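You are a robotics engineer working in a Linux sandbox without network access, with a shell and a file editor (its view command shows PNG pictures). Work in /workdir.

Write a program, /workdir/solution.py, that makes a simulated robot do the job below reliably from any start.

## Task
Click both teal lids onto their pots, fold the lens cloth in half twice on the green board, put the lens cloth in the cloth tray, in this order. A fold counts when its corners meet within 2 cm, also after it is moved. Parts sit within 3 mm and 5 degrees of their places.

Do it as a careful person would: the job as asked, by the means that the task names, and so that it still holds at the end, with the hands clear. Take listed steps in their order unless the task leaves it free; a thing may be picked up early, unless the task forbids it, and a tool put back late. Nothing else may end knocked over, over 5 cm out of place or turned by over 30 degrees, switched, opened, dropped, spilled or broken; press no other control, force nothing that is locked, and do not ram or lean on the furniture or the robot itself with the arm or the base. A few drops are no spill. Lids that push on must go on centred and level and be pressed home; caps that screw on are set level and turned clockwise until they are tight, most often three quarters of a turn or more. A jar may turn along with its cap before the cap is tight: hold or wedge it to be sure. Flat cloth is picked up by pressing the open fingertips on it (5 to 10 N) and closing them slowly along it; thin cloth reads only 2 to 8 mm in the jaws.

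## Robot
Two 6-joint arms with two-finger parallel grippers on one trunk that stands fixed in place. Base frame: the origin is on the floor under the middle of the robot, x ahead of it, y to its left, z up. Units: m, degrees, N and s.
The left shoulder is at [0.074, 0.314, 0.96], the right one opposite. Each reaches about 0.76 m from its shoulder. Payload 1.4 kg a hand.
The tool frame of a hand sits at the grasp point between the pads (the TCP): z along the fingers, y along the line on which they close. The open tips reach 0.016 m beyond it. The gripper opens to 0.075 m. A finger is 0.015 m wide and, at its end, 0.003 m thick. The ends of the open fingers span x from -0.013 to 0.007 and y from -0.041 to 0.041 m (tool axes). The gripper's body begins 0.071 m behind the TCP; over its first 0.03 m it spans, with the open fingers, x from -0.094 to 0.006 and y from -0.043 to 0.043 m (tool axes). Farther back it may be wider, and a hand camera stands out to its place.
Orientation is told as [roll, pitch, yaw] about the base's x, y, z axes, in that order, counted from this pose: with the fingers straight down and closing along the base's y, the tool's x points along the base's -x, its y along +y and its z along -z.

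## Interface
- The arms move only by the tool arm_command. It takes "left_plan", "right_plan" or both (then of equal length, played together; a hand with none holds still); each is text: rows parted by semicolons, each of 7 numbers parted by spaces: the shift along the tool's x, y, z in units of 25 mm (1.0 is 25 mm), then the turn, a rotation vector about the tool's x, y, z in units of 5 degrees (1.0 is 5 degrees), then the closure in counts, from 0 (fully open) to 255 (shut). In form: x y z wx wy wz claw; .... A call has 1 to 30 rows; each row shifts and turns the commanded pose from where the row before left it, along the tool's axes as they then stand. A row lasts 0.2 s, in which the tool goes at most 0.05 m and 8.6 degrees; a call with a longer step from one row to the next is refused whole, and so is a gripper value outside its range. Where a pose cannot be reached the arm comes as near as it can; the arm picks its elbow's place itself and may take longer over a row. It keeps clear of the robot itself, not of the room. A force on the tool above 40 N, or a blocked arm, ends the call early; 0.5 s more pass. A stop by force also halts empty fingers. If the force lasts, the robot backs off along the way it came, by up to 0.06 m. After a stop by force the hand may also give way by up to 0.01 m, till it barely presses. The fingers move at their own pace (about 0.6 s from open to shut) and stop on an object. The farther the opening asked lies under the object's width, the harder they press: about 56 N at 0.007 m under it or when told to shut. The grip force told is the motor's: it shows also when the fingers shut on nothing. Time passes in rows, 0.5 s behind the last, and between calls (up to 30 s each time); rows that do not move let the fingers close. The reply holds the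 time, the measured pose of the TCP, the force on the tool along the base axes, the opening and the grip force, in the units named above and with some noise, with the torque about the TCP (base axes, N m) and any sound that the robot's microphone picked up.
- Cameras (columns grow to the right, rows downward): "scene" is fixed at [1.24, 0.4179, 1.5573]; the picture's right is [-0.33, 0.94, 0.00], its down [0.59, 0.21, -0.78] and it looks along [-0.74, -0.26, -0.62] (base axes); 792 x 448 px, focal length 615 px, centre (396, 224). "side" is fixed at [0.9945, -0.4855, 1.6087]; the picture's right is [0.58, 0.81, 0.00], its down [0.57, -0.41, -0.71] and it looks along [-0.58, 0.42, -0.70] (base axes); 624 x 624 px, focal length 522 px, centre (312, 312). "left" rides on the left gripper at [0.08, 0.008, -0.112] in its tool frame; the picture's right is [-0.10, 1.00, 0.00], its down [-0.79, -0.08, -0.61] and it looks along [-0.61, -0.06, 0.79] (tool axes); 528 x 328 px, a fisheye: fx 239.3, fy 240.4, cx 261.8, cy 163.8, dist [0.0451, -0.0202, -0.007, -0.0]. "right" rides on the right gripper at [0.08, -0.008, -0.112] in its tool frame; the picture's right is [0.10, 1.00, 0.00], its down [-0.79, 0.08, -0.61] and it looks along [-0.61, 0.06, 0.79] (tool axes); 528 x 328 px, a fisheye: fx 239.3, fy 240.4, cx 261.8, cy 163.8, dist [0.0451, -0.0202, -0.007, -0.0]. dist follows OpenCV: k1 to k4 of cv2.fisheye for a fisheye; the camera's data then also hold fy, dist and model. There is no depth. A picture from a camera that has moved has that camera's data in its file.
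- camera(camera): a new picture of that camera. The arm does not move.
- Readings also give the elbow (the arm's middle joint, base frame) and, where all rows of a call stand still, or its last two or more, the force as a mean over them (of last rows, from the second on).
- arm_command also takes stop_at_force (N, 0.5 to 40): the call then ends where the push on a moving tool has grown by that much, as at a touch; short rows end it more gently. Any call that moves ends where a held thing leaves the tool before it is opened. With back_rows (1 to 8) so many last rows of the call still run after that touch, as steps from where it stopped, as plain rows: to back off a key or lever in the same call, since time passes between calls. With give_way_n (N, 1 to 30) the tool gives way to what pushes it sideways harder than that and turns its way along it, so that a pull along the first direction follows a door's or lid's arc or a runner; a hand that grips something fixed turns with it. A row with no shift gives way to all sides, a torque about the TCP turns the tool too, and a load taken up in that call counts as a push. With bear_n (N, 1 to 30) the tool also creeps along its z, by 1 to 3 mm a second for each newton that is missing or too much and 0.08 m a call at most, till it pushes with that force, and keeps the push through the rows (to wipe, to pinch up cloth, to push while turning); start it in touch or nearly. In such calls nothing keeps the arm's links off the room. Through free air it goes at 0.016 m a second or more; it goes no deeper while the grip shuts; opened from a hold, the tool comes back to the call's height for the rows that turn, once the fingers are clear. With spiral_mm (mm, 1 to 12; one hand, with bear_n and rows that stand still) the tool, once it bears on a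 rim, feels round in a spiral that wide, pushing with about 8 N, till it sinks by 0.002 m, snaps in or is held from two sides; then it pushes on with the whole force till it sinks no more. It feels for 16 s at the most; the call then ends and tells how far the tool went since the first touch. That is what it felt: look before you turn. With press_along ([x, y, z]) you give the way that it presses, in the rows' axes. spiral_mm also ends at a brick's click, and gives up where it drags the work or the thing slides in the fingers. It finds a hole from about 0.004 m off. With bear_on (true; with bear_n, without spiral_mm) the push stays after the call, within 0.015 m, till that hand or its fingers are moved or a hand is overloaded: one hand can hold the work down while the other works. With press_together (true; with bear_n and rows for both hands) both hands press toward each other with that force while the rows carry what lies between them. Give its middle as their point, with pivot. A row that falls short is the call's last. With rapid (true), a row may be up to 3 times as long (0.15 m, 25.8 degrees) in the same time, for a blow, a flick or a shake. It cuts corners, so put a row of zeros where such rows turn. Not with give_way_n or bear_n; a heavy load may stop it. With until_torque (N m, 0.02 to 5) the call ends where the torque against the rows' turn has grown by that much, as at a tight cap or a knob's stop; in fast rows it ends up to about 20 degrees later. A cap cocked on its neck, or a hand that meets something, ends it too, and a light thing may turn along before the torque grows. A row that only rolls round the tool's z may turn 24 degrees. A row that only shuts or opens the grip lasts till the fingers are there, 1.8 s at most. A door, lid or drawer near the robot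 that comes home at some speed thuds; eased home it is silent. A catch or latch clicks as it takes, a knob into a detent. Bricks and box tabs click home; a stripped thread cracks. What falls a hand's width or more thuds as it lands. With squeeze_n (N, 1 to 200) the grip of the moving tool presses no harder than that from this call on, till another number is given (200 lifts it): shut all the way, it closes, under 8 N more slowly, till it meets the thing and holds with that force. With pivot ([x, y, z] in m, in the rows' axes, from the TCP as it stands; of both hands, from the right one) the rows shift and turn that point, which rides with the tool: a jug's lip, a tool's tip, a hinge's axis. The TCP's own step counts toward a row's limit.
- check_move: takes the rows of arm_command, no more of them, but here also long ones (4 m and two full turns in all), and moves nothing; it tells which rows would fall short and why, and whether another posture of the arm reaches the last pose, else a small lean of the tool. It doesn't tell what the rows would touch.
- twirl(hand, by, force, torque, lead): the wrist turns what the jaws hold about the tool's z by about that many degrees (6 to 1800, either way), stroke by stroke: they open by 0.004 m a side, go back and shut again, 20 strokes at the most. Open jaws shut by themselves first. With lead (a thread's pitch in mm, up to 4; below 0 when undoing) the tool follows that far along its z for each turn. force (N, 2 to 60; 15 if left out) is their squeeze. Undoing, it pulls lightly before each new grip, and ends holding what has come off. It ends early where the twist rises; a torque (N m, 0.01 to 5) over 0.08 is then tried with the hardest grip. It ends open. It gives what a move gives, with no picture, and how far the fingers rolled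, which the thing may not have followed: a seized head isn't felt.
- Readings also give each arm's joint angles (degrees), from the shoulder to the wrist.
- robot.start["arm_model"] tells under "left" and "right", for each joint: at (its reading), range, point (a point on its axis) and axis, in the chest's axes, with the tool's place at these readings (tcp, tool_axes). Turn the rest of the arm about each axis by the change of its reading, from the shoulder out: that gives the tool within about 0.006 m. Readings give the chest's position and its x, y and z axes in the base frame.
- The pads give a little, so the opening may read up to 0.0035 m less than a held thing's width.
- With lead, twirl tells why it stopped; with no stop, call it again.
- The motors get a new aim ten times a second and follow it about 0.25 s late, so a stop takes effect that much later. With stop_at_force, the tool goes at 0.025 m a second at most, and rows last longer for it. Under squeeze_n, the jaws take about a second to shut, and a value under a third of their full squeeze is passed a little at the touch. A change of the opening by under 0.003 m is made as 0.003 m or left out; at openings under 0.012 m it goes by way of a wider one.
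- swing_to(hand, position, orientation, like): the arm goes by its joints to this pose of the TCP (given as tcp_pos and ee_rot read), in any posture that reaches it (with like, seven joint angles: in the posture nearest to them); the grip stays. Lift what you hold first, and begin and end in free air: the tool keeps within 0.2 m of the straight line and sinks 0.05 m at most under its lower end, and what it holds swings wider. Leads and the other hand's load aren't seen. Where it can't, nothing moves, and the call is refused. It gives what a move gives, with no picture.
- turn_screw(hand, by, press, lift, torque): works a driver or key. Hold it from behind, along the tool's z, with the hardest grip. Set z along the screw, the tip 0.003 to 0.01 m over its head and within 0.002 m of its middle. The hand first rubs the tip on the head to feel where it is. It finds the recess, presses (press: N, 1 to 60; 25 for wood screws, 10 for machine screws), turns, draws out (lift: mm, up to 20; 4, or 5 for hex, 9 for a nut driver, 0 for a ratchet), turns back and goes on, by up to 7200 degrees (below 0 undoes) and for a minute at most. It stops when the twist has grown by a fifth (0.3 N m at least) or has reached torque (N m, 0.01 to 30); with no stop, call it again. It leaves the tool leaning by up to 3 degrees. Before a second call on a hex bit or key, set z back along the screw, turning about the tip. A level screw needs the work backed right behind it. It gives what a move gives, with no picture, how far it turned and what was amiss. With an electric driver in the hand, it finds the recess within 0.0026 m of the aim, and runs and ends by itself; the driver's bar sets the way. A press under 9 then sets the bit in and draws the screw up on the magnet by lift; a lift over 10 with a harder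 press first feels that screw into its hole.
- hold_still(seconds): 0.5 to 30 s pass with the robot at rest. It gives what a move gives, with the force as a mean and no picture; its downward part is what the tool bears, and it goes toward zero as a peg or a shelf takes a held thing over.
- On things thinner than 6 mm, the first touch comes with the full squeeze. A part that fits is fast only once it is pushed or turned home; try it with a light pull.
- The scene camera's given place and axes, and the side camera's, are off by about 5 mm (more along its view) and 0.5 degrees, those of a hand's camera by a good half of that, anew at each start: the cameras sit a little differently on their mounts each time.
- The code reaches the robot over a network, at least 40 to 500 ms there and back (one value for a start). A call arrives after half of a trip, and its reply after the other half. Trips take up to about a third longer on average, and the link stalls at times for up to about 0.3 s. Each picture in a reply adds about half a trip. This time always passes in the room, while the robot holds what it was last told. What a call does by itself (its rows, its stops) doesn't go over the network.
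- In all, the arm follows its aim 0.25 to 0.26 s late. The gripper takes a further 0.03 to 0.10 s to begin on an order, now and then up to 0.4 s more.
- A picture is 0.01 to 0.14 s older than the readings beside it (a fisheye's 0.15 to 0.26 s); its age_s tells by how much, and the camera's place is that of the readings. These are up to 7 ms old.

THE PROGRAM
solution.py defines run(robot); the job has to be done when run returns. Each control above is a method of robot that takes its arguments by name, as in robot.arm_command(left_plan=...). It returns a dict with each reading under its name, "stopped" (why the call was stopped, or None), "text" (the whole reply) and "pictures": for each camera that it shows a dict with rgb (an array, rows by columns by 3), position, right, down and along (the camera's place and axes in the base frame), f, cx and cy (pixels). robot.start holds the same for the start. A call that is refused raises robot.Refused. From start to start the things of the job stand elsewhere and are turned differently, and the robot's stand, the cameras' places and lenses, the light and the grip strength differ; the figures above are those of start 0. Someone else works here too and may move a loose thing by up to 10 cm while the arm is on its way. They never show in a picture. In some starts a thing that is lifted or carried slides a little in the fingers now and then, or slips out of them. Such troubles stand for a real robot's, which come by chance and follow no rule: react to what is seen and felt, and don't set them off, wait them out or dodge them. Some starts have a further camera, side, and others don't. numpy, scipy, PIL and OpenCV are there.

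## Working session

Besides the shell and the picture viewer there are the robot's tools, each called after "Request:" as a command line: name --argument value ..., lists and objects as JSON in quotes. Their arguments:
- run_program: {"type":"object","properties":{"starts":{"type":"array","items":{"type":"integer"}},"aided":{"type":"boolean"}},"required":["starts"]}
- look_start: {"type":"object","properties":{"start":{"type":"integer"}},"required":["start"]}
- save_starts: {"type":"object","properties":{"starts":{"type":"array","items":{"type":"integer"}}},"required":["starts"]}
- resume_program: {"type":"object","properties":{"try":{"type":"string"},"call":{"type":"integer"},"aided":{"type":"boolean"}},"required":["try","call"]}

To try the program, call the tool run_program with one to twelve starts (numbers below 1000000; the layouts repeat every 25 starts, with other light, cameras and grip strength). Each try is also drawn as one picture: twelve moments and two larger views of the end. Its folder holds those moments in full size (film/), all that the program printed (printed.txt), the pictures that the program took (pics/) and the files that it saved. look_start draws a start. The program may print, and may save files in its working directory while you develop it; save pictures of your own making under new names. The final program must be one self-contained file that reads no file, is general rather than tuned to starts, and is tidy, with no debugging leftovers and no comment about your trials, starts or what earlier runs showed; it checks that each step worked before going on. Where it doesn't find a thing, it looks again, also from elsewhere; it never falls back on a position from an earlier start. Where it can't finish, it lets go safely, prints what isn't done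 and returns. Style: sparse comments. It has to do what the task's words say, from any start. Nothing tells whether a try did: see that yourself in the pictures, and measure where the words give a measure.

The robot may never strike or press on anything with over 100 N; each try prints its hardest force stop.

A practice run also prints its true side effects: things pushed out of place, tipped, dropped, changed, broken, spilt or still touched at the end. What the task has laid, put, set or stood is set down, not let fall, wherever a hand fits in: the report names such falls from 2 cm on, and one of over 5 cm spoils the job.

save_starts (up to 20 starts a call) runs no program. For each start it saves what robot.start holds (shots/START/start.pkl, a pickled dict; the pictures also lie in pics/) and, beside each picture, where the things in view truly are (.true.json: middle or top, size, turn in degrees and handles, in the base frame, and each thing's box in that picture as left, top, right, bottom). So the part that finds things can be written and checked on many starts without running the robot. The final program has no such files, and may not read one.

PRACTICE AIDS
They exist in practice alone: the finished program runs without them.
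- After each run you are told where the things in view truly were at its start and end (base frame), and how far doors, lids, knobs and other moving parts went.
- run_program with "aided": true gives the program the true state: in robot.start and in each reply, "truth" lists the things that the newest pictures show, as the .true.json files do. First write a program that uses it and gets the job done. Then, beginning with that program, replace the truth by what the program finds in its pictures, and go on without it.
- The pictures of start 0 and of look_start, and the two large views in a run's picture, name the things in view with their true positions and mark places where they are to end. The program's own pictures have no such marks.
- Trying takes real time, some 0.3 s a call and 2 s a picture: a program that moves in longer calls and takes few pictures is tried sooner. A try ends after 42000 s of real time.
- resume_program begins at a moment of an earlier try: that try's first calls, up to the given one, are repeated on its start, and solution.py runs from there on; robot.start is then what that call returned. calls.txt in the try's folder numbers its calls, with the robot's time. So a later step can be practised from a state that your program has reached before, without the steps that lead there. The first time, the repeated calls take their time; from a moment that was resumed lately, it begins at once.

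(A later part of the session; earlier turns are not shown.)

```bash
cd /workdir/dev; cat src/a_geo.py src/b_robot.py
```

```text
"""Click both lids onto their pots, spread and fold the lens cloth twice, and lay it in its tray."""
import re
from contextlib import suppress
from itertools import combinations, islice

import cv2
import numpy as np
from scipy import ndimage
from scipy.optimize import least_squares
from scipy.spatial.transform import Rotation

HANDS = ("left", "right")
OTHER = {"left": "right", "right": "left"}

# Sizes of the bench and of the things on it, in metres.
TABLE_Z = 0.750
BOARD_Z = 0.762
BOARD_HALF = np.array([0.17, 0.18])

# The arm's geometry; the fingertips are given in the tool frame.
BASE = {"left": np.array([0.06, 0.3, 0.96]), "right": np.array([0.06, -0.3, 0.96])}
SHOULDER, UPPER_ARM, FOREARM, WRIST, ELBOW_ZERO = 0.02, 0.264, 0.2522, 0.074, 13.77
TOOL = np.array([0.044, 0.0, 0.1667])
TIP = np.array([-0.003, 0.0, 0.016])
FULL_WIDTH = 0.075
STIFFNESS = np.array([80, 80, 80, 10, 10, 10])  # N m a radian

UP = np.array([0.0, 0.0, 1.0])
DOWN = np.diag([-1.0, 1.0, -1.0])


class Trouble(Exception):
    """A step could not be done."""


# ---------------------------------------------------------------- geometry

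def vec(*values):
    return np.array(values, float)


def norm(v):
    return np.linalg.norm(v, axis=-1)


def unit(v):
    v = np.asarray(v, float)
    return v / (norm(v)[..., None] + 1e-12)


def at(xy, z):
    return vec(xy[0], xy[1], z)


def across(v):
    return vec(-v[1], v[0])


def bearing(v):
    return np.degrees(np.arctan2(v[1], v[0]))


def toward(degrees):
    return vec(np.cos(np.radians(degrees)), np.sin(np.radians(degrees)))


def wrap(degrees, period=360):
    return (degrees + period / 2) % period - period / 2


def rot_exp(v):
    return Rotation.from_rotvec(v).as_matrix()


def rot_log(R):
    return Rotation.from_matrix(R).as_rotvec()


def rot_x(degrees):
    c, s = toward(degrees)
    return np.array([[1, 0, 0], [0, c, -s], [0, s, c]])


def rot_y(degrees):
    c, s = toward(degrees)
    return np.array([[c, 0, s], [0, 1, 0], [-s, 0, c]])


def rot_z(degrees):
    c, s = toward(degrees)
    return np.array([[c, -s, 0], [s, c, 0], [0, 0, 1]])


def nearest_rotation(M):
    u, _, v = np.linalg.svd(np.asarray(M, float))
    return u @ v


def aim(yaw, tilt=0.0):
    """Tool axes with level jaws, the fingers leaning by tilt from straight down toward yaw."""
    return rot_z(yaw) @ rot_y(-tilt) @ DOWN


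def heading(hand, p):
    return bearing(np.asarray(p)[:2] - BASE[hand][:2])


def forward(hand, q):
    """TCP pose for the joints (heading, shoulder, elbow, pitch, side, roll), and the links' ends."""
    joints = [vec(SHOULDER, 0, 0)]
    for length, angle in ((UPPER_ARM, q[1]), (FOREARM, q[1] + q[2] - ELBOW_ZERO), (WRIST, q[1] + q[2] + q[3])):
        c, s = toward(angle)
        joints.append(joints[-1] + length * vec(s, 0, c))
    turn = rot_z(q[0])
    joints = BASE[hand] + np.array(joints) @ turn.T
    R = turn @ rot_y(q[1] + q[2] + q[3] - 180) @ rot_x(q[4]) @ rot_z(-q[5]) @ DOWN
    return joints[-1] + R @ TOOL, R, joints


def inverse(hand, p, R):
    """Joints for a TCP pose, and how much farther the arm could stretch."""
    w = p - R @ TOOL - BASE[hand]
    turn = np.arctan2(w[1], w[0])
    out, side = vec(np.cos(turn), np.sin(turn), 0), vec(-np.sin(turn), np.cos(turn), 0)
    pitch = np.arctan2(R[:, 2] @ out, R[2, 2]) % (2 * np.pi)
    lean = np.arcsin(np.clip(R[:, 2] @ side, -1, 1))
    r, u = w @ out - SHOULDER - WRIST * np.sin(pitch), w[2] - WRIST * np.cos(pitch)
    span = np.hypot(r, u)
    bend = np.arccos(np.clip((span ** 2 - UPPER_ARM ** 2 - FOREARM ** 2) / (2 * UPPER_ARM * FOREARM), -1, 1))
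    shoulder = np.arctan2(r, u) - np.arctan2(FOREARM * np.sin(bend), UPPER_ARM + FOREARM * np.cos(bend))
    axis = UP * np.sin(pitch) - out * np.cos(pitch)
    roll = np.arctan2(R[:, 1] @ axis, -R[:, 0] @ axis)
    q = np.degrees([turn, shoulder, bend, pitch - shoulder - bend, lean, roll])
    return q + vec(0, 0, ELBOW_ZERO, -ELBOW_ZERO, 0, 0), UPPER_ARM + FOREARM - span


def leeway(hand, p, R):
    """Least distance from a limit of the arm, in degrees or millimetres; below 0 is out of reach."""
    q, slack = inverse(hand, p, R)
    return min(slack * 1000 - 15, 112 - q[1], 168 - q[2], 84 - abs(q[3]), 82 - abs(q[4]), 110 - abs(q[5]))


def with_tip_at(p, R):
    return p - R @ TIP, R


def pushing(hand, p, R, force):
    """The pose to ask of the soft joints so that fingertips resting in this pose push with that force."""
    if not np.any(force):
        return p, R
    q = inverse(hand, p, R)[0]
    tips = np.array([P + Q @ TIP for P, Q, _ in (forward(hand, q + d) for d in 0.01 * np.eye(7, 6))])
    levers = (tips[:6] - tips[6]) / np.radians(0.01)
    return forward(hand, q + np.degrees(levers @ force / STIFFNESS))[:2]


def between(a, b, t):
    return a[0] + (b[0] - a[0]) * t, a[1] @ rot_exp(rot_log(a[1].T @ b[1]) * t)


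def rows_needed(a, b, step, turn):
    angle = np.degrees(norm(rot_log(a[1].T @ b[1])))
    return max(1, int(np.ceil(max(norm(b[0] - a[0]) / step, angle / turn))))


class ArmModel:
    """Maps what the motors read to where the hand and its camera truly are."""

    # Joint offsets (degrees), sag (degrees a metre of lever), camera shift (mm), camera turn (degrees).
    USUAL = vec(0, 0, 0, 0, 0, 0, 1.8, 1.5, 2.2, 0, 0, 0, 0, 0, 0)
    SPREAD = vec(1.5, 1.5, 2, 3, 3, 4, 1, 1, 1, 2.5, 2.5, 2.5, 0.25, 0.25, 0.25)

    def __init__(self, hand, start):
        self.hand = hand
        self.errors = self.USUAL.copy()
        model, picture = start["arm_model"][hand], View(start["pictures"][hand])
        p, R = np.add(model["tcp"], start["chest position"]), nearest_rotation(np.transpose(model["tool_axes"]))
        self.mount = R.T @ (picture.p - p), R.T @ picture.R

    def joint_errors(self, q):
        p, R, joints = forward(self.hand, q)
        out = toward(q[0])
        shoulder, elbow, wrist, load = (x[:2] @ out for x in (*joints[:3], p - 0.1 * R[:, 2]))
        levers = vec((elbow + load) / 2 - shoulder, load - elbow, load - wrist)
        return self.errors[:6] + np.r_[0, self.errors[6:9] * levers, 0, 0]

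    def true(self, p, R):
        q = inverse(self.hand, p, R)[0]
        return forward(self.hand, q + self.joint_errors(q))[:2]

    def read(self, p, R):
        q = inverse(self.hand, p, R)[0]
        return forward(self.hand, q - self.joint_errors(q))[:2]

    def camera_mount(self):
        return self.mount[0] + self.errors[9:12] / 1000, rot_exp(np.radians(self.errors[12:])) @ self.mount[1]

    def true_tool(self, camera_p, camera_R):
        R = camera_R @ self.mount[1].T
        return self.true(camera_p - R @ self.mount[0], R)

    def true_camera(self, camera_p, camera_R):
        p, R = self.true_tool(camera_p, camera_R)
        shift, turn = self.camera_mount()
        return p + R @ shift, R @ turn


# ---------------------------------------------------------------- pictures

class View:
    """A picture with its camera."""

    def __init__(self, picture):
        self.rgb = np.ascontiguousarray(picture["rgb"])
        self.height, self.width = self.rgb.shape[:2]
        self.p = np.array(picture["position"], float)
        self.R = nearest_rotation(np.transpose([picture["right"], picture["down"], picture["along"]]))
        self.told = self.p, self.R
        self.focal = vec(picture["f"], picture.get("fy", picture["f"]))
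        self.centre = vec(picture["cx"], picture["cy"]) - 0.5
        self.fisheye = picture.get("model") == "fisheye"
        self.dist = np.array(picture.get("dist", np.zeros(4)), float)
        self.tool = None

    def bend(self, angle):
        q, k = angle * angle, self.dist
        return angle * (1 + q * (k[0] + q * (k[1] + q * (k[2] + q * k[3]))))

    def pixel(self, points):
        X = (np.asarray(points, float) - self.p) @ self.R
        if not self.fisheye:
            return X[..., :2] / np.maximum(X[..., 2:], 1e-3) * self.focal + self.centre
        r = norm(X[..., :2]) + 1e-12
        scale = self.bend(np.minimum(np.arctan2(r, X[..., 2]), 1.45)) / r
        return X[..., :2] * scale[..., None] * self.focal + self.centre

    def own_rays(self, pixels):
        m = (np.asarray(pixels, float) - self.centre) / self.focal
        if not self.fisheye:
            return unit(np.concatenate([m, np.ones_like(m[..., :1])], -1))
        r = np.minimum(norm(m), 1.35) + 1e-12
        angle = r
        for _ in range(8):
            angle = angle + r - self.bend(angle)
        return np.concatenate([unit(m) * np.sin(angle)[..., None], np.cos(angle)[..., None]], -1)

    def rays(self, pixels):
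        return self.own_rays(pixels) @ self.R.T

    def on_level(self, pixels, z):
        d = self.rays(pixels)
        return self.p + d * ((z - self.p[2]) / np.minimum(d[..., 2], -1e-3))[..., None]

    def inside(self, pixels, border=2):
        ok = np.all((pixels >= border) & (pixels <= vec(self.width, self.height) - 1 - border), -1)
        return ok & (norm((pixels - self.centre) / self.focal) < 1.08) if self.fisheye else ok

    def sample(self, image, pixels):
        pixels = np.asarray(pixels)
        return ndimage.map_coordinates(image, [pixels[..., 1], pixels[..., 0]], order=1, mode="nearest")

    def smooth(self, sigma=0.7):
        return cv2.GaussianBlur(self.rgb.astype(np.float32), (0, 0), sigma)


def hues(image):
    """Log ratios of green to red and of blue to green."""
    logs = np.log(np.asarray(image, np.float32) + 6)
    return logs[..., 1] - logs[..., 0], logs[..., 2] - logs[..., 1]


class Plan:
    """A level grid on which pictures are redrawn as seen from straight above."""

    def __init__(self, low, high, cell):
        self.low, self.cell = np.asarray(low, float), cell
        self.shape = tuple(np.ceil((np.asarray(high) - self.low) / cell).astype(int)[::-1])
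        self.xy = self.place(np.indices(self.shape)[::-1].transpose(1, 2, 0))

    def place(self, cells):
        return self.low + np.asarray(cells) * self.cell

    def index(self, xy):
        return (np.asarray(xy) - self.low) / self.cell

    def draw(self, view, image, z):
        pixels = view.pixel(np.dstack([self.xy, np.zeros(self.shape) + z])).astype(np.float32)
        return cv2.remap(image, pixels, None, cv2.INTER_LINEAR), view.inside(pixels)


def blobs(mask, least):
    """Connected parts of a mask with at least so many cells, the largest first."""
    count, labels, stats, _ = cv2.connectedComponentsWithStats(mask.astype(np.uint8))
    order = sorted(range(1, count), key=lambda k: -stats[k, 4])
    return [labels == k for k in order if stats[k, 4] >= least]


def outline(mask):
    return max(cv2.findContours(mask.astype(np.uint8), cv2.RETR_EXTERNAL, cv2.CHAIN_APPROX_NONE)[0], key=len)[:, 0]


def disc(radius):
    return cv2.getStructuringElement(cv2.MORPH_ELLIPSE, (2 * radius + 1, 2 * radius + 1))


def opened(mask, radius):
    return cv2.morphologyEx(mask.astype(np.uint8), cv2.MORPH_OPEN, disc(radius)) > 0


def closed(mask, radius):
    return cv2.morphologyEx(mask.astype(np.uint8), cv2.MORPH_CLOSE, disc(radius)) > 0


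def edge_points(view, mask, level, reach=4):
    """Sub-pixel outline of a mask where level falls, with the colours inside and outside of it."""
    points = outline(mask).astype(float)
    along = unit(np.roll(points, -4, 0) - np.roll(points, 4, 0))
    outward = np.c_[-along[:, 1], along[:, 0]]
    steps = np.arange(-reach, reach + 0.01, 0.25)
    profile = view.sample(level, points[:, None] + steps[:, None] * outward[:, None])
    middle = (profile[:, :4].mean(1) + profile[:, -4:].mean(1)) / 2
    i, n = np.maximum((profile < middle[:, None]).argmax(1), 1), np.arange(len(points))
    part = np.clip((profile[n, i - 1] - middle) / (profile[n, i - 1] - profile[n, i] + 1e-9), 0, 1)
    points = points + outward * (steps[i - 1] + 0.25 * part)[:, None]
    image = view.smooth()
    inner, outer = (np.stack([view.sample(image[..., k], points + s * reach * outward) for k in range(3)], -1)
                    for s in (-1, 1))
    keep = view.inside(points, reach)
    return points[keep], inner[keep], outer[keep]


# ---------------------------------------------------------------- the robot

def plans(rows):
    """Each hand's rows of shift, turn and opening, written as the robot takes them."""
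    return {hand + "_plan": ";".join(
        " ".join(f"{v:.4f}" for v in np.r_[shift / 0.025, np.degrees(turn) / 5])
        + f" {round(255 * (1 - opening / FULL_WIDTH))}" for shift, turn, opening in steps)
        for hand, steps in rows.items()}


class Arms:
    """Moves the hands through true poses and takes pictures with corrected cameras."""

    def __init__(self, robot):
        self.robot = robot
        self.reply = robot.start
        self.models = {hand: ArmModel(hand, robot.start) for hand in HANDS}
        self.fixed = [name for name in robot.start["pictures"] if name not in HANDS]
        self.fixed_poses = {}
        self.asked = {hand: self.reading(hand) for hand in HANDS}
        self.opening = {hand: FULL_WIDTH if self.width(hand) > 0.07 else 0.0 for hand in HANDS}
        self.push = {hand: np.zeros(3) for hand in HANDS}
        self.heard = ""

    def reading(self, hand):
        turn = Rotation.from_euler("xyz", self.reply[hand + "_ee_rot"], degrees=True).as_matrix()
        return np.array(self.reply[hand + "_tcp_pos"], float), turn @ DOWN

    def pose(self, hand):
        return self.models[hand].true(*self.reading(hand))

    def aimed(self, hand):
        return self.models[hand].true(*self.asked[hand])

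    def tip(self, hand):
        p, R = self.pose(hand)
        return p + R @ TIP

    def width(self, hand):
        return self.reply[hand + "_width"]

    def force(self, hand):
        return np.array(self.reply.get(hand + "_mean force", self.reply[hand + "_force"]), float)

    def correct(self, name, view):
        if name in HANDS:
            view.tool = self.models[name].true_tool(*view.told)
            view.p, view.R = self.models[name].true_camera(*view.told)
        elif name in self.fixed_poses:
            view.p, view.R = self.fixed_poses[name]
        return view

    def look(self, name):
        if name in HANDS:
            # A picture is older than the readings beside it, so the soft arm has to come to rest first.
            self.reply = self.robot.hold_still(seconds=0.7)
        return self.correct(name, View(self.robot.camera(camera=name)["pictures"][name]))

    def send(self, rows, **options):
        self.reply = self.robot.arm_command(**plans(rows), **options)
        self.heard += str(self.reply.get("heard", ""))
        short = [f"out of reach in {why}" for key, why in self.reply.items() if "out of reach" in key]
        stopped = self.reply["stopped"] or (short[0] if short else None)
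        for hand, steps in rows.items():
            self.opening[hand] = steps[-1][2]
            if stopped:
                self.asked[hand], self.push[hand] = self.reading(hand), np.zeros(3)
        return stopped

    def follow(self, paths, skips=4, **options):
        """Play lists of (position, axes, opening), one row each; returns why it stopped, if it did."""
        now, steps = {hand: self.asked[hand] for hand in paths}, []
        for row in zip(*paths.values()):
            ends = {hand: self.models[hand].read(*goal[:2]) for hand, goal in zip(paths, row)}
            count = max(rows_needed(now[hand], ends[hand], 0.049, 8.4) for hand in paths)
            steps += [{hand: (*between(now[hand], ends[hand], i / count), goal[2]) for hand, goal in zip(paths, row)}
                      for i in range(1, count + 1)]
            now = ends
        now = dict(self.asked)
        for first in range(0, len(steps), 30):
            rows = {hand: [] for hand in paths}
            for step in steps[first:first + 30]:
                for hand, (P, Q, opening) in step.items():
                    p, R = now[hand]
                    rows[hand].append((R.T @ (P - p), rot_log(R.T @ Q), opening))
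                    now[hand] = P, Q
            stopped = self.send(rows, **options)
            if stopped: self.robot.say('STOP', stopped[:90], [self.width(h) for h in paths])  # DEBUG
            if not stopped:
                continue
            # The way goes on past a pose out of reach, and after a loose fold has dropped out of the jaws.
            short = stopped.startswith("out of reach")
            if short or "left the tool" in stopped and all(self.width(hand) > 0.0005 for hand in paths):
                row = int(re.search(r"\d+", stopped)[0])
                rest = steps[first + (row + 2 if short else max(row - 1, 1)):] or steps[-1:] * (row + first < len(steps))
                if rest and skips:
                    return self.follow({hand: [(*self.models[hand].true(*step[hand][:2]), step[hand][2]) for step in rest]
                                        for hand in paths}, skips - 1, **options)
                if all(norm(steps[-1][hand][0] - self.reading(hand)[0]) < 0.015 for hand in paths):
                    return None
            return stopped
        for hand in paths:
            # The commanded pose is not told, so its estimate is drawn toward the readings.
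            off = norm(now[hand][0] - self.reading(hand)[0]) + 1e-6
            self.asked[hand] = between(now[hand], self.reading(hand), max(0.25, 1 - 0.003 / off))
        return None

    def move(self, goals, step=0.04, turn=7.5, rest=0, **options):
        """Straight legs through goals, which hold for each hand a list of (position, axes[, opening])."""
        paths = {hand: [] for hand in goals}
        now = {hand: (*self.aimed(hand), self.opening[hand]) for hand in goals}
        for leg in zip(*goals.values()):
            count = max(rows_needed(now[hand], goal, step, turn) for hand, goal in zip(goals, leg))
            for hand, goal in zip(goals, leg):
                opening = goal[2] if len(goal) > 2 else now[hand][2]
                paths[hand] += [(*between(now[hand], goal, i / count), opening) for i in range(1, count + 1)]
                now[hand] = (goal[0], goal[1], opening)
        return self.follow({hand: path + path[-1:] * rest for hand, path in paths.items()}, **options)

    def go(self, hand, *goals, **options):
        return self.move({hand: goals}, **options)

    def settle(self, goals, within=0.001, tries=3, **options):
        """Make up for what the soft joints leave the hands short of their poses."""
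        for _ in range(tries):
            rows = {}
            for hand, goal in goals.items():
                (p, R), (P, Q) = self.reading(hand), self.models[hand].read(*goal[:2])
                shift, turn = R.T @ (P - p), rot_log(R.T @ Q)
                if within < norm(shift) < 0.03:
                    rows[hand] = [(0.85 * shift, 0.6 * turn.clip(-0.05, 0.05), self.opening[hand])]
            if not rows or self.send(rows, **options):
                break
        for hand in goals:
            self.asked[hand] = self.reading(hand)

    def shift(self, shifts):
        """Shift the hands' aims by one row, however far the hands lag behind them."""
        stopped = self.send({hand: [(self.asked[hand][1].T @ shift, np.zeros(3), self.opening[hand])]
                             for hand, shift in shifts.items()})
        self.asked.update({hand: self.reading(hand) for hand in shifts})
        return stopped

    def fits(self, hand, pose):
        """Whether the arm can end in this pose, clear of the trunk and the other arm."""
        (p, R), (P, Q) = self.asked[hand], self.models[hand].read(*pose)
        row = (R.T @ (P - p), rot_log(R.T @ Q), self.opening[hand])
        return not any("would meet" in str(why) for why in self.robot.check_move(**plans({hand: [row]})).values())

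    def grip(self, openings, rows=1, **options):
        """Change the openings evenly over so many rows, with the arms still."""
        still = np.zeros(3)
        return self.send({hand: [(still, still, w) for w in np.linspace(self.opening[hand], width, rows + 1)[1:]]
                          for hand, width in openings.items()}, **options)

    def press(self, forces, pace=1.5, rest=1):
        """Change the force with which fingertips push on what they touch, by pace newtons a row."""
        forces = {hand: np.zeros(3) + force for hand, force in forces.items()}
        count = min(28, 1 + int(max(norm(force - self.push[hand]) for hand, force in forces.items()) / pace))
        rows = {}
        for hand, force in forces.items():
            ramp = list(np.linspace(self.push[hand], force, count + 1)) + [force] * rest
            poses = [pushing(hand, *self.asked[hand], f) for f in ramp]
            rows[hand] = [(R.T @ (P - p), rot_log(R.T @ Q), self.opening[hand])
                          for (p, R), (P, Q) in zip(poses, poses[1:])]
            self.push[hand] = force
        return self.send(rows)

    def relax(self, *hands):
        self.press({hand: 0 for hand in hands}, pace=4, rest=0)
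        self.asked.update({hand: self.reading(hand) for hand in hands})

    def swing(self, goals, rest=0):
        """Go to poses along straight lines in the joints, which keeps within their ranges."""
        joints = {hand: (inverse(hand, *self.aimed(hand))[0], inverse(hand, *goal[:2])[0])
                  for hand, goal in goals.items()}

        def sweep(count):
            return {hand: [forward(hand, a + (b - a) * t)[:2] for t in np.linspace(0, 1, count + 1)]
                    for hand, (a, b) in joints.items()}

        paths = sweep(max(rows_needed(a, b, 0.045 / 8, 7.8 / 8)
                          for path in sweep(8).values() for a, b in zip(path, path[1:])))
        openings = {hand: goal[2] if len(goal) > 2 else self.opening[hand] for hand, goal in goals.items()}
        return self.follow({hand: [(*pose, openings[hand]) for pose in path[1:] + path[-1:] * rest]
                            for hand, path in paths.items()})

    def reach(self, goals):
        """Swing empty hands to poses, by way of their parking places if something is in the way."""
        if not self.swing(goals):
            return None
        self.park(*goals)
        return self.swing(goals)

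    def park(self, *hands):
        """Draw hands back beside the trunk, out of the cameras' way."""
        self.swing({hand: forward(hand, vec(25 if hand == "left" else -25, -22, 118, 58, 0, 0))[:2] for hand in hands})


# ---------------------------------------------------------------- the board and calibration

BENCH = Plan((0.2, -0.8), (0.9, 0.85), 0.003)


class Board:
    half = BOARD_HALF

    def __init__(self, centre, yaw):
        self.centre, self.yaw = np.asarray(centre, float), yaw

    def local(self, xy):
        return (np.asarray(xy)[..., :2] - self.centre) @ rot_z(self.yaw)[:2, :2]

    def place(self, local):
        return self.centre + np.asarray(local) @ rot_z(self.yaw)[:2, :2].T

    def beyond(self, xy):
        return (np.abs(self.local(xy)) - self.half).max(-1)

    def height(self, xy):
        return np.where(self.beyond(xy) < 0, BOARD_Z, TABLE_Z)

    def misfit(self, p, rays):
        """Angles by which rays from p miss the board's edge."""
        steep = np.maximum(-rays[:, 2], 0.05)
        reach = (p[2] - BOARD_Z) / steep
        return self.beyond(p + rays * reach[:, None]) / reach * np.sqrt(steep)


def rough_board(view):
    image, seen = BENCH.draw(view, view.smooth(), BOARD_Z)
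    for part in blobs(opened((hues(image)[0] > 0.09) & seen, 4), 0.06 / BENCH.cell ** 2):
        centre, size, angle = cv2.minAreaRect(outline(part))
        if np.all(np.abs(np.array(size) * BENCH.cell - 0.35) < 0.06):
            return Board(BENCH.place(centre), wrap(angle, 90))
    return None


def board_edge(view, board):
    """Rays, in the camera's axes, to where the board's green top meets the wood."""
    image = view.smooth()
    grid = np.indices(image.shape[:2])[::-1].transpose(1, 2, 0)
    near = board.beyond(view.on_level(grid, BOARD_Z)) < 0.08
    parts = blobs(opened((hues(image)[0] > 0.08) & near, 1), 500)
    if not parts:
        return np.zeros((0, 3))
    points, inner, outer = edge_points(view, parts[0], image[..., 1] - image[..., 0])
    return view.own_rays(points[(hues(inner)[0] > 0.1) & (hues(outer)[0] < -0.09)][::3])


def calibrate(arms, board):
    """Fit the arms' and cameras' errors, and the board's place, to pictures of the board's edge."""
    postures = ((8, 25, 80, 62, -16, -55), (4, 12, 105, 35, -12, -65), (0, 40, 62, 62, 0, 0),
                (-4, 22, 96, 35, 5, 68), (-12, 8, 95, 54, 21, 50), (0, 16, 88, 62, -4, 0))
    shots = []
    for hand in ("right", "left"):
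        mirror = vec(1, 1, 1, 1, 1, 1) if hand == "right" else vec(-1, 1, 1, 1, -1, -1)
        for posture in postures:
            q = mirror * posture + vec(heading(hand, board.centre), 0, 0, 0, 0, 0)
            arms.swing({hand: forward(hand, q)[:2]}, rest=2)
            shots.append((hand, arms.look(hand)))
        arms.park(hand)
    fixed = [(name, arms.look(name)) for name in arms.fixed]
    edges = [board_edge(view, board) for _, view in shots + fixed]

    def unpack(x):
        for k, hand in enumerate(HANDS):
            arms.models[hand].errors = ArmModel.USUAL + ArmModel.SPREAD * x[3 + 15 * k:18 + 15 * k]
        for k, (name, view) in enumerate(fixed):
            shift, turn = x[33 + 6 * k:39 + 6 * k].reshape(2, 3)
            arms.fixed_poses[name] = (view.told[0] + view.told[1] @ (shift * vec(0.005, 0.005, 0.01)),
                                      rot_exp(np.radians(0.5 * turn)) @ view.told[1])
        return Board(board.centre + 0.02 * x[:2], board.yaw + 3 * x[2])

    def misfits(x):
        fitted = unpack(x)
        views = [arms.correct(name, view) for name, view in shots + fixed]
        return [fitted.misfit(view.p, rays @ view.R.T) * view.focal[0] for view, rays in zip(views, edges)]

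    def cost(x, scale):
        pixels = np.concatenate(misfits(x))
        return np.r_[0.35 * np.sign(pixels) * scale * np.sqrt(np.log1p((pixels / scale) ** 2)), x]

    x = np.zeros(33 + 6 * len(fixed))
    for scale in (12, 3, 1.2):
        x = least_squares(cost, x, args=(scale,), max_nfev=12, ftol=1e-3).x
    good = [len(m) > 30 and np.mean(np.abs(m) < 3) > 0.6 for m in misfits(x)]
    return unpack(x), all(sum(g for g, (name, _) in zip(good, shots) if name == hand) >= 5 for hand in HANDS)
```

```bash
cd /workdir/dev; cat src/d_see.py src/dbg.py src/g_u.py; cat n.sh; cat st.py | head -40; nproc
```

```text
# ---------------------------------------------------------------- seeing the cloth

SIDE, PILE_Z = 0.318, BOARD_Z + 0.003
TOP = Plan((0.2, -0.76), (0.86, 0.76), 0.002)


def cloth_map(view, board, level=None):
    """Cells of TOP that a picture shows as cloth, and those that it shows as bare board or wood."""
    beyond = board.beyond(TOP.xy)
    image, seen = TOP.draw(view, view.smooth(0.6), level or board.height(TOP.xy) + 0.002)
    r, g, b = image.transpose(2, 0, 1)
    tint = np.dstack([r - (g + b) / 2, 0.866 * (g - b)]) / (image.max(-1) + 8)[..., None]
    hue, strength = np.degrees(np.arctan2(tint[..., 1], tint[..., 0])), norm(tint)
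    glare = r > 244
    warm = seen & (hue > 20) & (hue < 66) & (strength > 0.2)

    def usual(cells, otherwise):
        return np.median(tint[cells], 0) if cells.sum() > 200 else otherwise

    def off(colour, palest, deepest):
        share = np.clip(tint @ colour / (colour @ colour), palest, deepest)
        return norm(tint - share[..., None] * colour)

    def blueness(t):
        return (1 - t[..., 0] - t[..., 1] / 1.732) / (1.01 - t[..., 0] + t[..., 1] / 1.732)

    wood = usual(warm & (beyond > 0.01) & (strength < np.quantile(strength[warm], 0.97)) & (
        np.abs(board.local(TOP.xy)[..., 0]) < 0.3), 0.38 * toward(36))
    yellow = usual(opened(warm & (hue > bearing(wood) + 4) & (strength > norm(wood) + 0.1), 2),
                   0.58 * toward(bearing(wood) + 11))
    from_cloth, from_wood = off(yellow, 0.55, 1.4), off(wood, 0.1, 1.7)
    on_board = (hue > 20) & (hue < 72) & (strength > 0.17)
    on_wood = (from_cloth < 0.09) & np.where(glare, blueness(tint) < blueness(0.6 * yellow + 0.4 * wood), from_cloth < from_wood)
    cloth = seen & np.where(beyond < -0.005, on_board, on_wood)
    cloth &= r > 0.4 * np.quantile(r[warm], 0.8)
    green = (hue > 80) & (strength > 0.1) & (beyond < 0.005) & (g > 40)
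    return cloth, seen & ~cloth & (green | (from_wood < 0.06) & (r > 60) & (strength > 0.12) & (beyond > -0.005))


class Shape:
    """The cloth's outline from above; what any picture shows as bare is left out, and what none shows is as before."""

    def __init__(self, maps, before=None):
        cloth, bare = (np.any(parts, 0) for parts in zip(*maps))
        if before is not None:
            cloth |= before.mask
        parts = blobs(opened(ndimage.binary_fill_holes(closed(opened(cloth & ~bare, 2), 2)), 2), 0.004 / TOP.cell ** 2)
        if not parts:
            raise Trouble("the cloth could not be found")
        self.mask = parts[0]
        self.area = self.mask.sum() * TOP.cell ** 2
        self.middle = TOP.xy[self.mask].mean(0)
        points = ndimage.gaussian_filter1d(TOP.place(outline(self.mask)), 1.2, axis=0, mode="wrap")[::-1]
        run = np.r_[0, np.cumsum(norm(np.diff(points, axis=0)))]
        self.rim = np.c_[tuple(np.interp(np.arange(0, run[-1], TOP.cell), run, points[:, k]) for k in (0, 1))]

    def depth(self, xy):
        """How far within the outline these places lie."""
        contour = self.rim.astype(np.float32)
        return np.array([cv2.pointPolygonTest(contour, tuple(map(float, p)), True) for p in np.reshape(xy, (-1, 2))])

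    def along(self, index, length):
        return self.rim[int(round(index + length / TOP.cell)) % len(self.rim)]

    def tips(self):
        ahead, behind = (unit(np.roll(self.rim, k, 0) - self.rim) for k in (-12, 12))
        convex = ahead[:, 0] * behind[:, 1] > ahead[:, 1] * behind[:, 0]
        sharp = np.where(convex, (ahead * behind).sum(1), -1)
        peaks = (sharp == ndimage.maximum_filter1d(sharp, 21, mode="wrap")) & (sharp > -0.7)
        return [Tip(self.rim, i) for i in np.flatnonzero(peaks)]

    def farthest(self, way):
        """The tip that lies farthest along that bearing, or the outline's end where it is blunt."""
        end = Tip(self.rim, np.argmax(self.rim @ toward(way)))
        return max(self.tips() + [end], key=lambda tip: tip.place @ toward(way) - 0.02 * (tip is end))


def fit_line(points):
    """A point of the line through these points, and its direction from the first to the last."""
    middle = points.mean(0)
    way = np.linalg.svd(points - middle, full_matrices=False)[2][0]
    return middle, way * np.sign(way @ (points[-1] - points[0]))


def meeting(a, b):
    return a[0] + a[1] * ((b[0] - a[0]) @ across(b[1])) / (a[1] @ across(b[1]) + 1e-9)


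class Tip:
    """A point of the outline, with the ways its two edges leave it and how far they run straight."""

    def __init__(self, rim, index):
        self.index = index
        sides = [rim[(index + sense * np.arange(len(rim) // 2)) % len(rim)] for sense in (1, -1)]
        lines = [fit_line(side[4:20]) for side in sides]
        self.ways = [line[1] for line in lines]
        self.angle = np.degrees(np.arccos(np.clip(self.ways[0] @ self.ways[1], -1, 1)))
        self.inward = unit(self.ways[0] + self.ways[1])
        self.place = meeting(*lines) if norm(meeting(*lines) - rim[index]) < 0.01 else rim[index]
        self.runs = [TOP.cell * next((k for k in range(8, len(side)) if np.abs(
            (side[3:k] - side[3]) @ across(unit(side[k] - side[3]))).max() > 0.003 + k * TOP.cell / 40), len(side))
            for side in sides]


class Box(Board):
    """The rectangle that fits most of an outline, with its yaw near the given one."""

    def __init__(self, rim, yaw):
        angle = cv2.minAreaRect((rim * 1000).astype(np.float32))[2]
        super().__init__((0, 0), yaw + wrap(angle - yaw, 90))
        low, high = self.local(rim).min(0), self.local(rim).max(0)

        def misses(x):
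            self.centre, self.half, self.yaw = x[:2], x[2:4], 300 * x[4]
            return self.beyond(rim)

        guess = np.r_[self.place((low + high) / 2), (high - low) / 2 - 0.003, self.yaw / 300]
        self.ragged = np.quantile(np.abs(misses(least_squares(misses, guess, loss="soft_l1", f_scale=0.001).x)), 0.9)
        self.rim = self.local(rim)

    def span(self, axis, part):
        """Size along an axis, measured that part of the way out along the other."""
        near = self.rim[np.abs(self.rim[:, 1 - axis] - part * self.half[1 - axis]) < 0.02, axis]
        return np.median(near[near > 0]) - np.median(near[near < 0]) if (near > 0).any() and (near < 0).any() else 0.0

import json as _json, pickle as _pickle, os as _os
LIMIT=520
AGAIN=[]
def again(where):
    if AGAIN and AGAIN[0]==where: AGAIN.pop(0); raise Trouble('again')
class Spy:
    """Development only: logs calls, keeps the truth and the pictures."""
    def __init__(s,robot):
        s.r=robot; s.start=robot.start; s.Refused=robot.Refused; s.n=0; s.f=open('log.jsonl','w'); s.g=open('notes.txt','w'); s.truth={}; s.keep(robot.start); s.t=robot.start.get('time',0); s.p=open('pics.pkl','wb')
    def keep(s,r):
        new={}
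        for t in r.get('truth') or []:
            if 'centre' in t: new.setdefault(t['name'],[]).append(t)
        s.truth.update(new)
    def say(s,*a): print(f'[{s.n}] t{round(s.t)}',*a,file=s.g,flush=True)
    def __getattr__(s,name):
        def f(**k):
            r=getattr(s.r,name)(**k); s.n+=1; s.keep(r); s.t=r.get('time',s.t)
            d={a:b for a,b in r.items() if a not in('pictures','text','truth')}; d['n']=s.n; d['call']=name
            d['args']={a:(b if not a.endswith('_plan') else b.count(';')+1) for a,b in k.items()}
            d['truth']=[t for n in('lens cloth','teal lid','lens pad holder','green board','cloth tray') for t in s.truth.get(n,[])]
            s.f.write(_json.dumps(d,default=lambda o:np.asarray(o).tolist())+'\n'); s.f.flush()
            return r
        return f
    def lids(s): return [(mm(l['centre']),l['tilt']) for l in s.truth.get('teal lid',[])]
_look=Arms.look
def _keeping(arms,name):
    v=_look(arms,name); spy=arms.robot; d=dict(v.__dict__); d['rgb']=cv2.imencode('.jpg',v.rgb[...,::-1],[cv2.IMWRITE_JPEG_QUALITY,97,cv2.IMWRITE_JPEG_SAMPLING_FACTOR,cv2.IMWRITE_JPEG_SAMPLING_FACTOR_444])[1]
    _pickle.dump((spy.n,name,d),spy.p); spy.p.flush(); return v
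Arms.look=_keeping
def mm(v): return np.round(np.asarray(v)*1000).astype(int).tolist()
def cloth_truth(spy): return (spy.truth.get('lens cloth') or [None])[0]
def say_hand(arms,h,t=''):
    r=arms.reply; arms.robot.say(t,h,'tip',mm(arms.tip(h)),'F',r.get(h+'_mean force',r[h+'_force']),'w',r[h+'_width'],r['stopped'] or '')
def log(cl,*a): cl.arms.robot.say('  ',*a)
def tipinfo(cl,tip,hand=None):
    c=cloth_truth(cl.arms.robot); s=f'tip{mm(cl.board.local(tip.place))} a{round(tip.angle)} runs{mm(tip.runs)}'
    if c: d=norm(true_corners(cl)[:,:2]-cl.board.local(tip.place)); s+=f' c{d.argmin()}:{mm(d.min())}'
    return s+(f' dist{mm(norm(tip.place-cl.arms.tip(hand)[:2]))}' if hand else '')
def boxinfo(cl,b): return f'box{mm(2*b.half)} at{mm(cl.board.local(b.centre))} yaw{b.yaw-cl.board.yaw:.0f} rag{mm(b.ragged)} wx{mm([b.span(0,k) for k in(.6,-.6)])} wy{mm([b.span(1,k) for k in(.6,-.6)])}'
def true_corners(cl):
    spy=cl.arms.robot; P=np.array(cloth_truth(spy)['own_corners']); t=(spy.truth.get('green board') or [None])[0]; B=Board(t['centre'][:2],cl.board.yaw) if t else cl.board
    return np.c_[B.local(P),P[:,2]-BOARD_Z]
def note(cl,t,*more,cams=('scene',)):
    a=cl.arms; spy=a.robot
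    if t in('hung','hang','laid','primed','SLIP','straddle','scoop'):
        for c in cams: a.look(c)
    c=cloth_truth(spy); x=''
    if c:
        P=true_corners(cl); k=np.argsort(P[:,1]); x=f"{mm(P[:,:2])}"
        if t in('half','layed'): x=f'pairs {mm(P[k[2]]-P[k[3]])} {mm(P[k[0]]-P[k[1]])} span {mm(P[k[2:],1].mean()-P[k[:2],1].mean())}'
        if t in('quarter','tray','hang','laid','scoop'): Q=P[getattr(cl,'order',[0,1,2,3])]; x=f'GAP {mm(norm(P[:,None]-P[None]).max())} rel {mm((Q-Q.mean(0))[:,:3 if t=="hang" else 2])}'.replace(' ','').replace('GAP','GAP ').replace('rel',' rel')
        x+=f" open {c['lies_open']} top {mm(c['top_z']-BOARD_Z)}"
    spy.say(t,*more,x,*[f'{h[0]}:w{a.width(h)}' for h in cl.held])
def closeups(cl,b):
    a=cl.arms; K=at(b.place(b.half*(1,-1)),BOARD_Z)
    try: a.reach({'left':(*overhead(a,'left',K+vec(-.02,.02,0),.2),.075)}); a.look('left'); log(cl,'closeup')
    except Trouble: pass
def save_cal(arms,board,key):
    _os.makedirs('/workdir/dev/cal',exist_ok=True)
    _pickle.dump(({h:(m.errors,m.mount) for h,m in arms.models.items()},arms.fixed_poses,board.centre,board.yaw),open(f'/workdir/dev/cal/{key}.pkl','wb'))
def run_key(): return _os.path.basename(_os.getcwd()).split('start')[1].split('_')[0]
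def load_cal(robot):
    sh=_pickle.load(open(f'/workdir/shots/{run_key()}/start.pkl','rb'))
    keep=robot.start; robot.start=sh; arms=Arms(robot); robot.start=keep
    if 'left_tcp_pos' not in keep: keep=robot.hold_still(seconds=0.5)
    arms.reply=keep; arms.asked={h:arms.reading(h) for h in HANDS}; arms.opening={h:(0.0 if keep[h+'_finger_force']>3 else min(FULL_WIDTH,arms.width(h))) for h in HANDS}
    m,arms.fixed_poses,c,y=_pickle.load(open(f'/workdir/dev/cal/{run_key()}.pkl','rb'))
    for h in HANDS: arms.models[h].errors,arms.models[h].mount=m[h]
    return arms,Board(c,y)
def begin(robot):
    spy=Spy(robot)
    if _os.path.exists(f'/workdir/dev/cal/{run_key()}.pkl'):
        arms,board=load_cal(spy)
        if spy.start.get('time',1)==0: arms.park(*HANDS)
    else:
        arms=Arms(spy); board=rough_board(arms.look('scene')); arms.park(*HANDS); board,ok=calibrate(arms,board); spy.say('calibrated',ok); save_cal(arms,board,run_key())
    _pickle.dump((board.centre,board.yaw),open('board.pkl','wb'))
    return arms,board
def guarded(f):
    import traceback
    try: f()
    except Exception: open('notes.txt','a').write('[0] t0 CRASH '+traceback.format_exc()[-600:].replace('\n',' | ')+'\n')

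def reheld(cl):
    cl.held={h:0. for h in HANDS if cl.arms.opening[h]==0 and cl.holds(h)}
    cl.arms.look('scene'); t=cl.arms.robot.truth.get('teal lid',[]); cl.pots=[vec(*l['centre'][:2]) for l in t]
def flaps(cl,fold):
    cl.arms.look('scene'); P=np.array(cloth_truth(cl.arms.robot)['own_corners']); return np.c_[fold.local(P),P[:,2]-BOARD_Z]
PATHS=dict(round=((-.85,.4,40),(-.6,.72,30),(-.3,.92,15),(0,.98,0),(.35,.9,-10),(.6,.62,-15),(.84,.34,-20),(.99,.16,-25)),
 g=((-.85,.28,20),(-.6,.48,0),(-.3,.78,-5),(0,.96,-8),(.35,.88,-15),(.6,.65,-20),(.84,.36,-25),(.99,.16,-25)),
 low=((-.82,.26,20),(-.5,.42,-5),(-.15,.6,-15),(.15,.7,-20),(.42,.68,-25),(.66,.55,-25),(.86,.34,-25),(.99,.16,-25)),
 g0=((-.85,.28,20),(-.6,.48,0),(-.3,.78,0),(0,.96,0),(.35,.88,0),(.6,.65,0),(.84,.36,0),(.99,.16,0)),
 low0=((-.82,.26,20),(-.5,.42,0),(-.15,.6,0),(.15,.7,0),(.42,.68,0),(.66,.55,0),(.86,.34,0),(.99,.16,0)))
def flips(cl,names,reach=.144,half=.159):
    a=cl.arms; h='left'; reheld(cl); home=a.aimed(h); B=cl.board
    for name in names:
        rim=cl.see(level=PILE_Z).rim; box=Box(rim[B.local(rim)[:,1]<BOARD_HALF[1]-.06],B.yaw); fold=Board(box.place((0,-box.half[1]))+half*toward(box.yaw+90),box.yaw)
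        P=flaps(cl,fold); k=np.argsort(P[:,1]); k=np.r_[sorted(k[:2]),sorted(k[2:])]; out=[]; aside,r=fold.local(a.tip(h)); b0=mm(P[k[:2],:2])
        path=[rolled(at(fold.place((aside,-y*reach)),BOARD_Z+z*reach),fold.yaw,r,cl.TILT) for y,z,r in PATHS[name]]
        for seg in (path[:2],path[2:4],path[4:6],path[6:]):
            a.go(h,*seg,step=.02,rest=1)
            if seg[-1] is path[-1]: a.settle({h:path[-1]},.002,2)
            P=flaps(cl,fold); tip=np.r_[fold.local(a.tip(h)),a.tip(h)[2]-BOARD_Z]; out.append(mm(P[k[2:]]-tip))
        a.look(h); log(cl,name,str(('base',b0,mm(P[k[:2],:2]),'tip',mm(tip),out)).replace(' ',''))
        a.go(h,*[rolled(at(fold.place((aside,-y*reach)),BOARD_Z+z*reach),fold.yaw,r,cl.TILT) for y,z,r in ((.8,.45,0),(.4,.85,10),(0,.95,20),(-.4,.85,40),(-.8,.5,40))],home,step=.025,rest=1); a.settle({h:home},.002,1)
def variant(options):
    """Cycles through options from run to run."""
    f='/workdir/dev/variant.txt'; k=int(open(f).read()) if _os.path.exists(f) else 0; open(f,'w').write(str(k+1)); print('variant',options[k%len(options)]); return options[k%len(options)]
def corners_now(cl):
    cl.arms.look('scene'); return str(mm(true_corners(cl))).replace(' ','')
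def peel(cl,forces,swipes):
    a=cl.arms; B=cl.board; a.park(*HANDS); log(cl,'start',corners_now(cl))
    h='right'
    for force in forces:
        tip=cl.see(h).farthest(B.yaw-45); xy,yaw,tilt=cl.corner_grip(h,tip)
        ab=lambda rise: touching(at(xy,BOARD_Z+rise),aim(yaw,tilt))
        a.swing({h:(*ab(.06),.04)}); a.go(h,ab(.018),rest=1); a.settle({h:ab(.015)},.0015,2); a.go(h,ab(.004),step=.008)
        cl.shut([h],force); a.go(h,ab(.05),step=.012,rest=1); log(cl,'pinch',force,a.width(h),corners_now(cl))
        a.go(h,ab(.012),step=.012); a.grip({h:.035},3); a.go(h,ab(.08)); a.park(h); log(cl,'  after',corners_now(cl))
    h='left'
    for force in swipes:
        tip=cl.see(h).farthest(B.yaw+45); xy=tip.place+.03*tip.inward; yaw=heading(h,xy); tilt=least_tilt(h,xy,yaw)
        ab=lambda rise,d=0: touching(at(xy+d*toward(B.yaw+180),BOARD_Z+rise),aim(yaw,tilt))
        a.swing({h:(*ab(.06),.0)}); a.go(h,ab(.018),rest=1); a.settle({h:ab(.015)},.0015,2); a.go(h,ab(.004),step=.008)
        a.press({h:-force*UP}); p,R=a.asked[h]; a.send({h:[(R.T@at(toward(B.yaw+180),0)*.008,np.zeros(3),0.)]*5}); log(cl,'swipe',force,a.force(h),corners_now(cl))
        a.asked[h]=a.reading(h); a.push[h]=np.zeros(3); a.go(h,ab(.06,.04)); a.park(h); log(cl,'  after',corners_now(cl))
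#!/bin/bash
# n.sh [regex]: compact notes of the newest run(s)
r=$(ls -d /workdir/runs/*_start* | sed 's/.*runs.//; s/_.*//' | sort -n | tail -1); for d in /workdir/runs/${2:-$r}_start*; do grep -E "${1:-.}" $d/notes.txt | sed -e 's/, /,/g' -e 's/runs\[[^]]*\]//g' -e 's/ wx\[[^]]*\] wy\[[^]]*\]//' -e 's/ t[0-9]* */ /' | cut -c1-${C:-170}; done
import sys,glob,re
for a in sys.argv[2:]:
  for f in sorted(glob.glob(f'/workdir/runs/{int(a):03}_start*/notes.txt'),key=lambda f:int(f.split('start')[1].split('/')[0].split('_')[0])):
    s=f.split('start')[1].split('/')[0]; L=open(f).read().splitlines()
    if sys.argv[1]=='-':
        out=[]
        for l in L:
            m=re.match(r'\[(\d+)\] t(\d+) +(\w+)(.*)',l)
            if not m: continue
            n,t,k,r=m.groups()
            if k=='lids': out.append(f'lids@{t}'+('' if len(re.findall(r'79[67]\], 0',r))==2 else '!!'))
            elif k=='calibrated' and 'False' in r: out.append('CAL!!')
            elif k=='SLIP': out.append(f'X[{n}]'+r.split('[[')[0].strip().replace('the cloth ','')[:22]+'|')
            elif k=='pinch': out.append('p' if float(r.split()[-1])>.0005 else 'm')
            elif k in('trail','triangle','flat','fetch'): out.append({'trail':'T','triangle':'^','flat':'F','fetch':'fetch'}[k])
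            elif k=='stretch': out.append('s'+str(eval(r)[-1]))
            elif k=='CRASH': out.append('CRASH')
            elif k=='layed': out.append('l')
            elif k=='half': p=re.search(r'pairs (\[.*?\]) (\[.*?\])',r); out.append('H%d'%max(sum(x*x for x in eval(q))**.5 for q in p.groups())+f'[{n}]')
            elif k in('quarter','tray') and 'GAP' in r: out.append(k[0].upper()*(1+(k=='tray'))+re.search(r'GAP (\d+)',r)[1]+f'[{n}]'+'|'*(k=='tray'))
        print(f'{s:>4}',re.sub(r'(?<=[pmT^F]) (?=[pmT^F]\b|[T^] )','',' '.join(out)),'t',L[-1].split()[1] if L else '')
    else:
        for l in L:
            if re.search(sys.argv[1],l): print(f'{int(a)}_{s}',l[:230])
2
```

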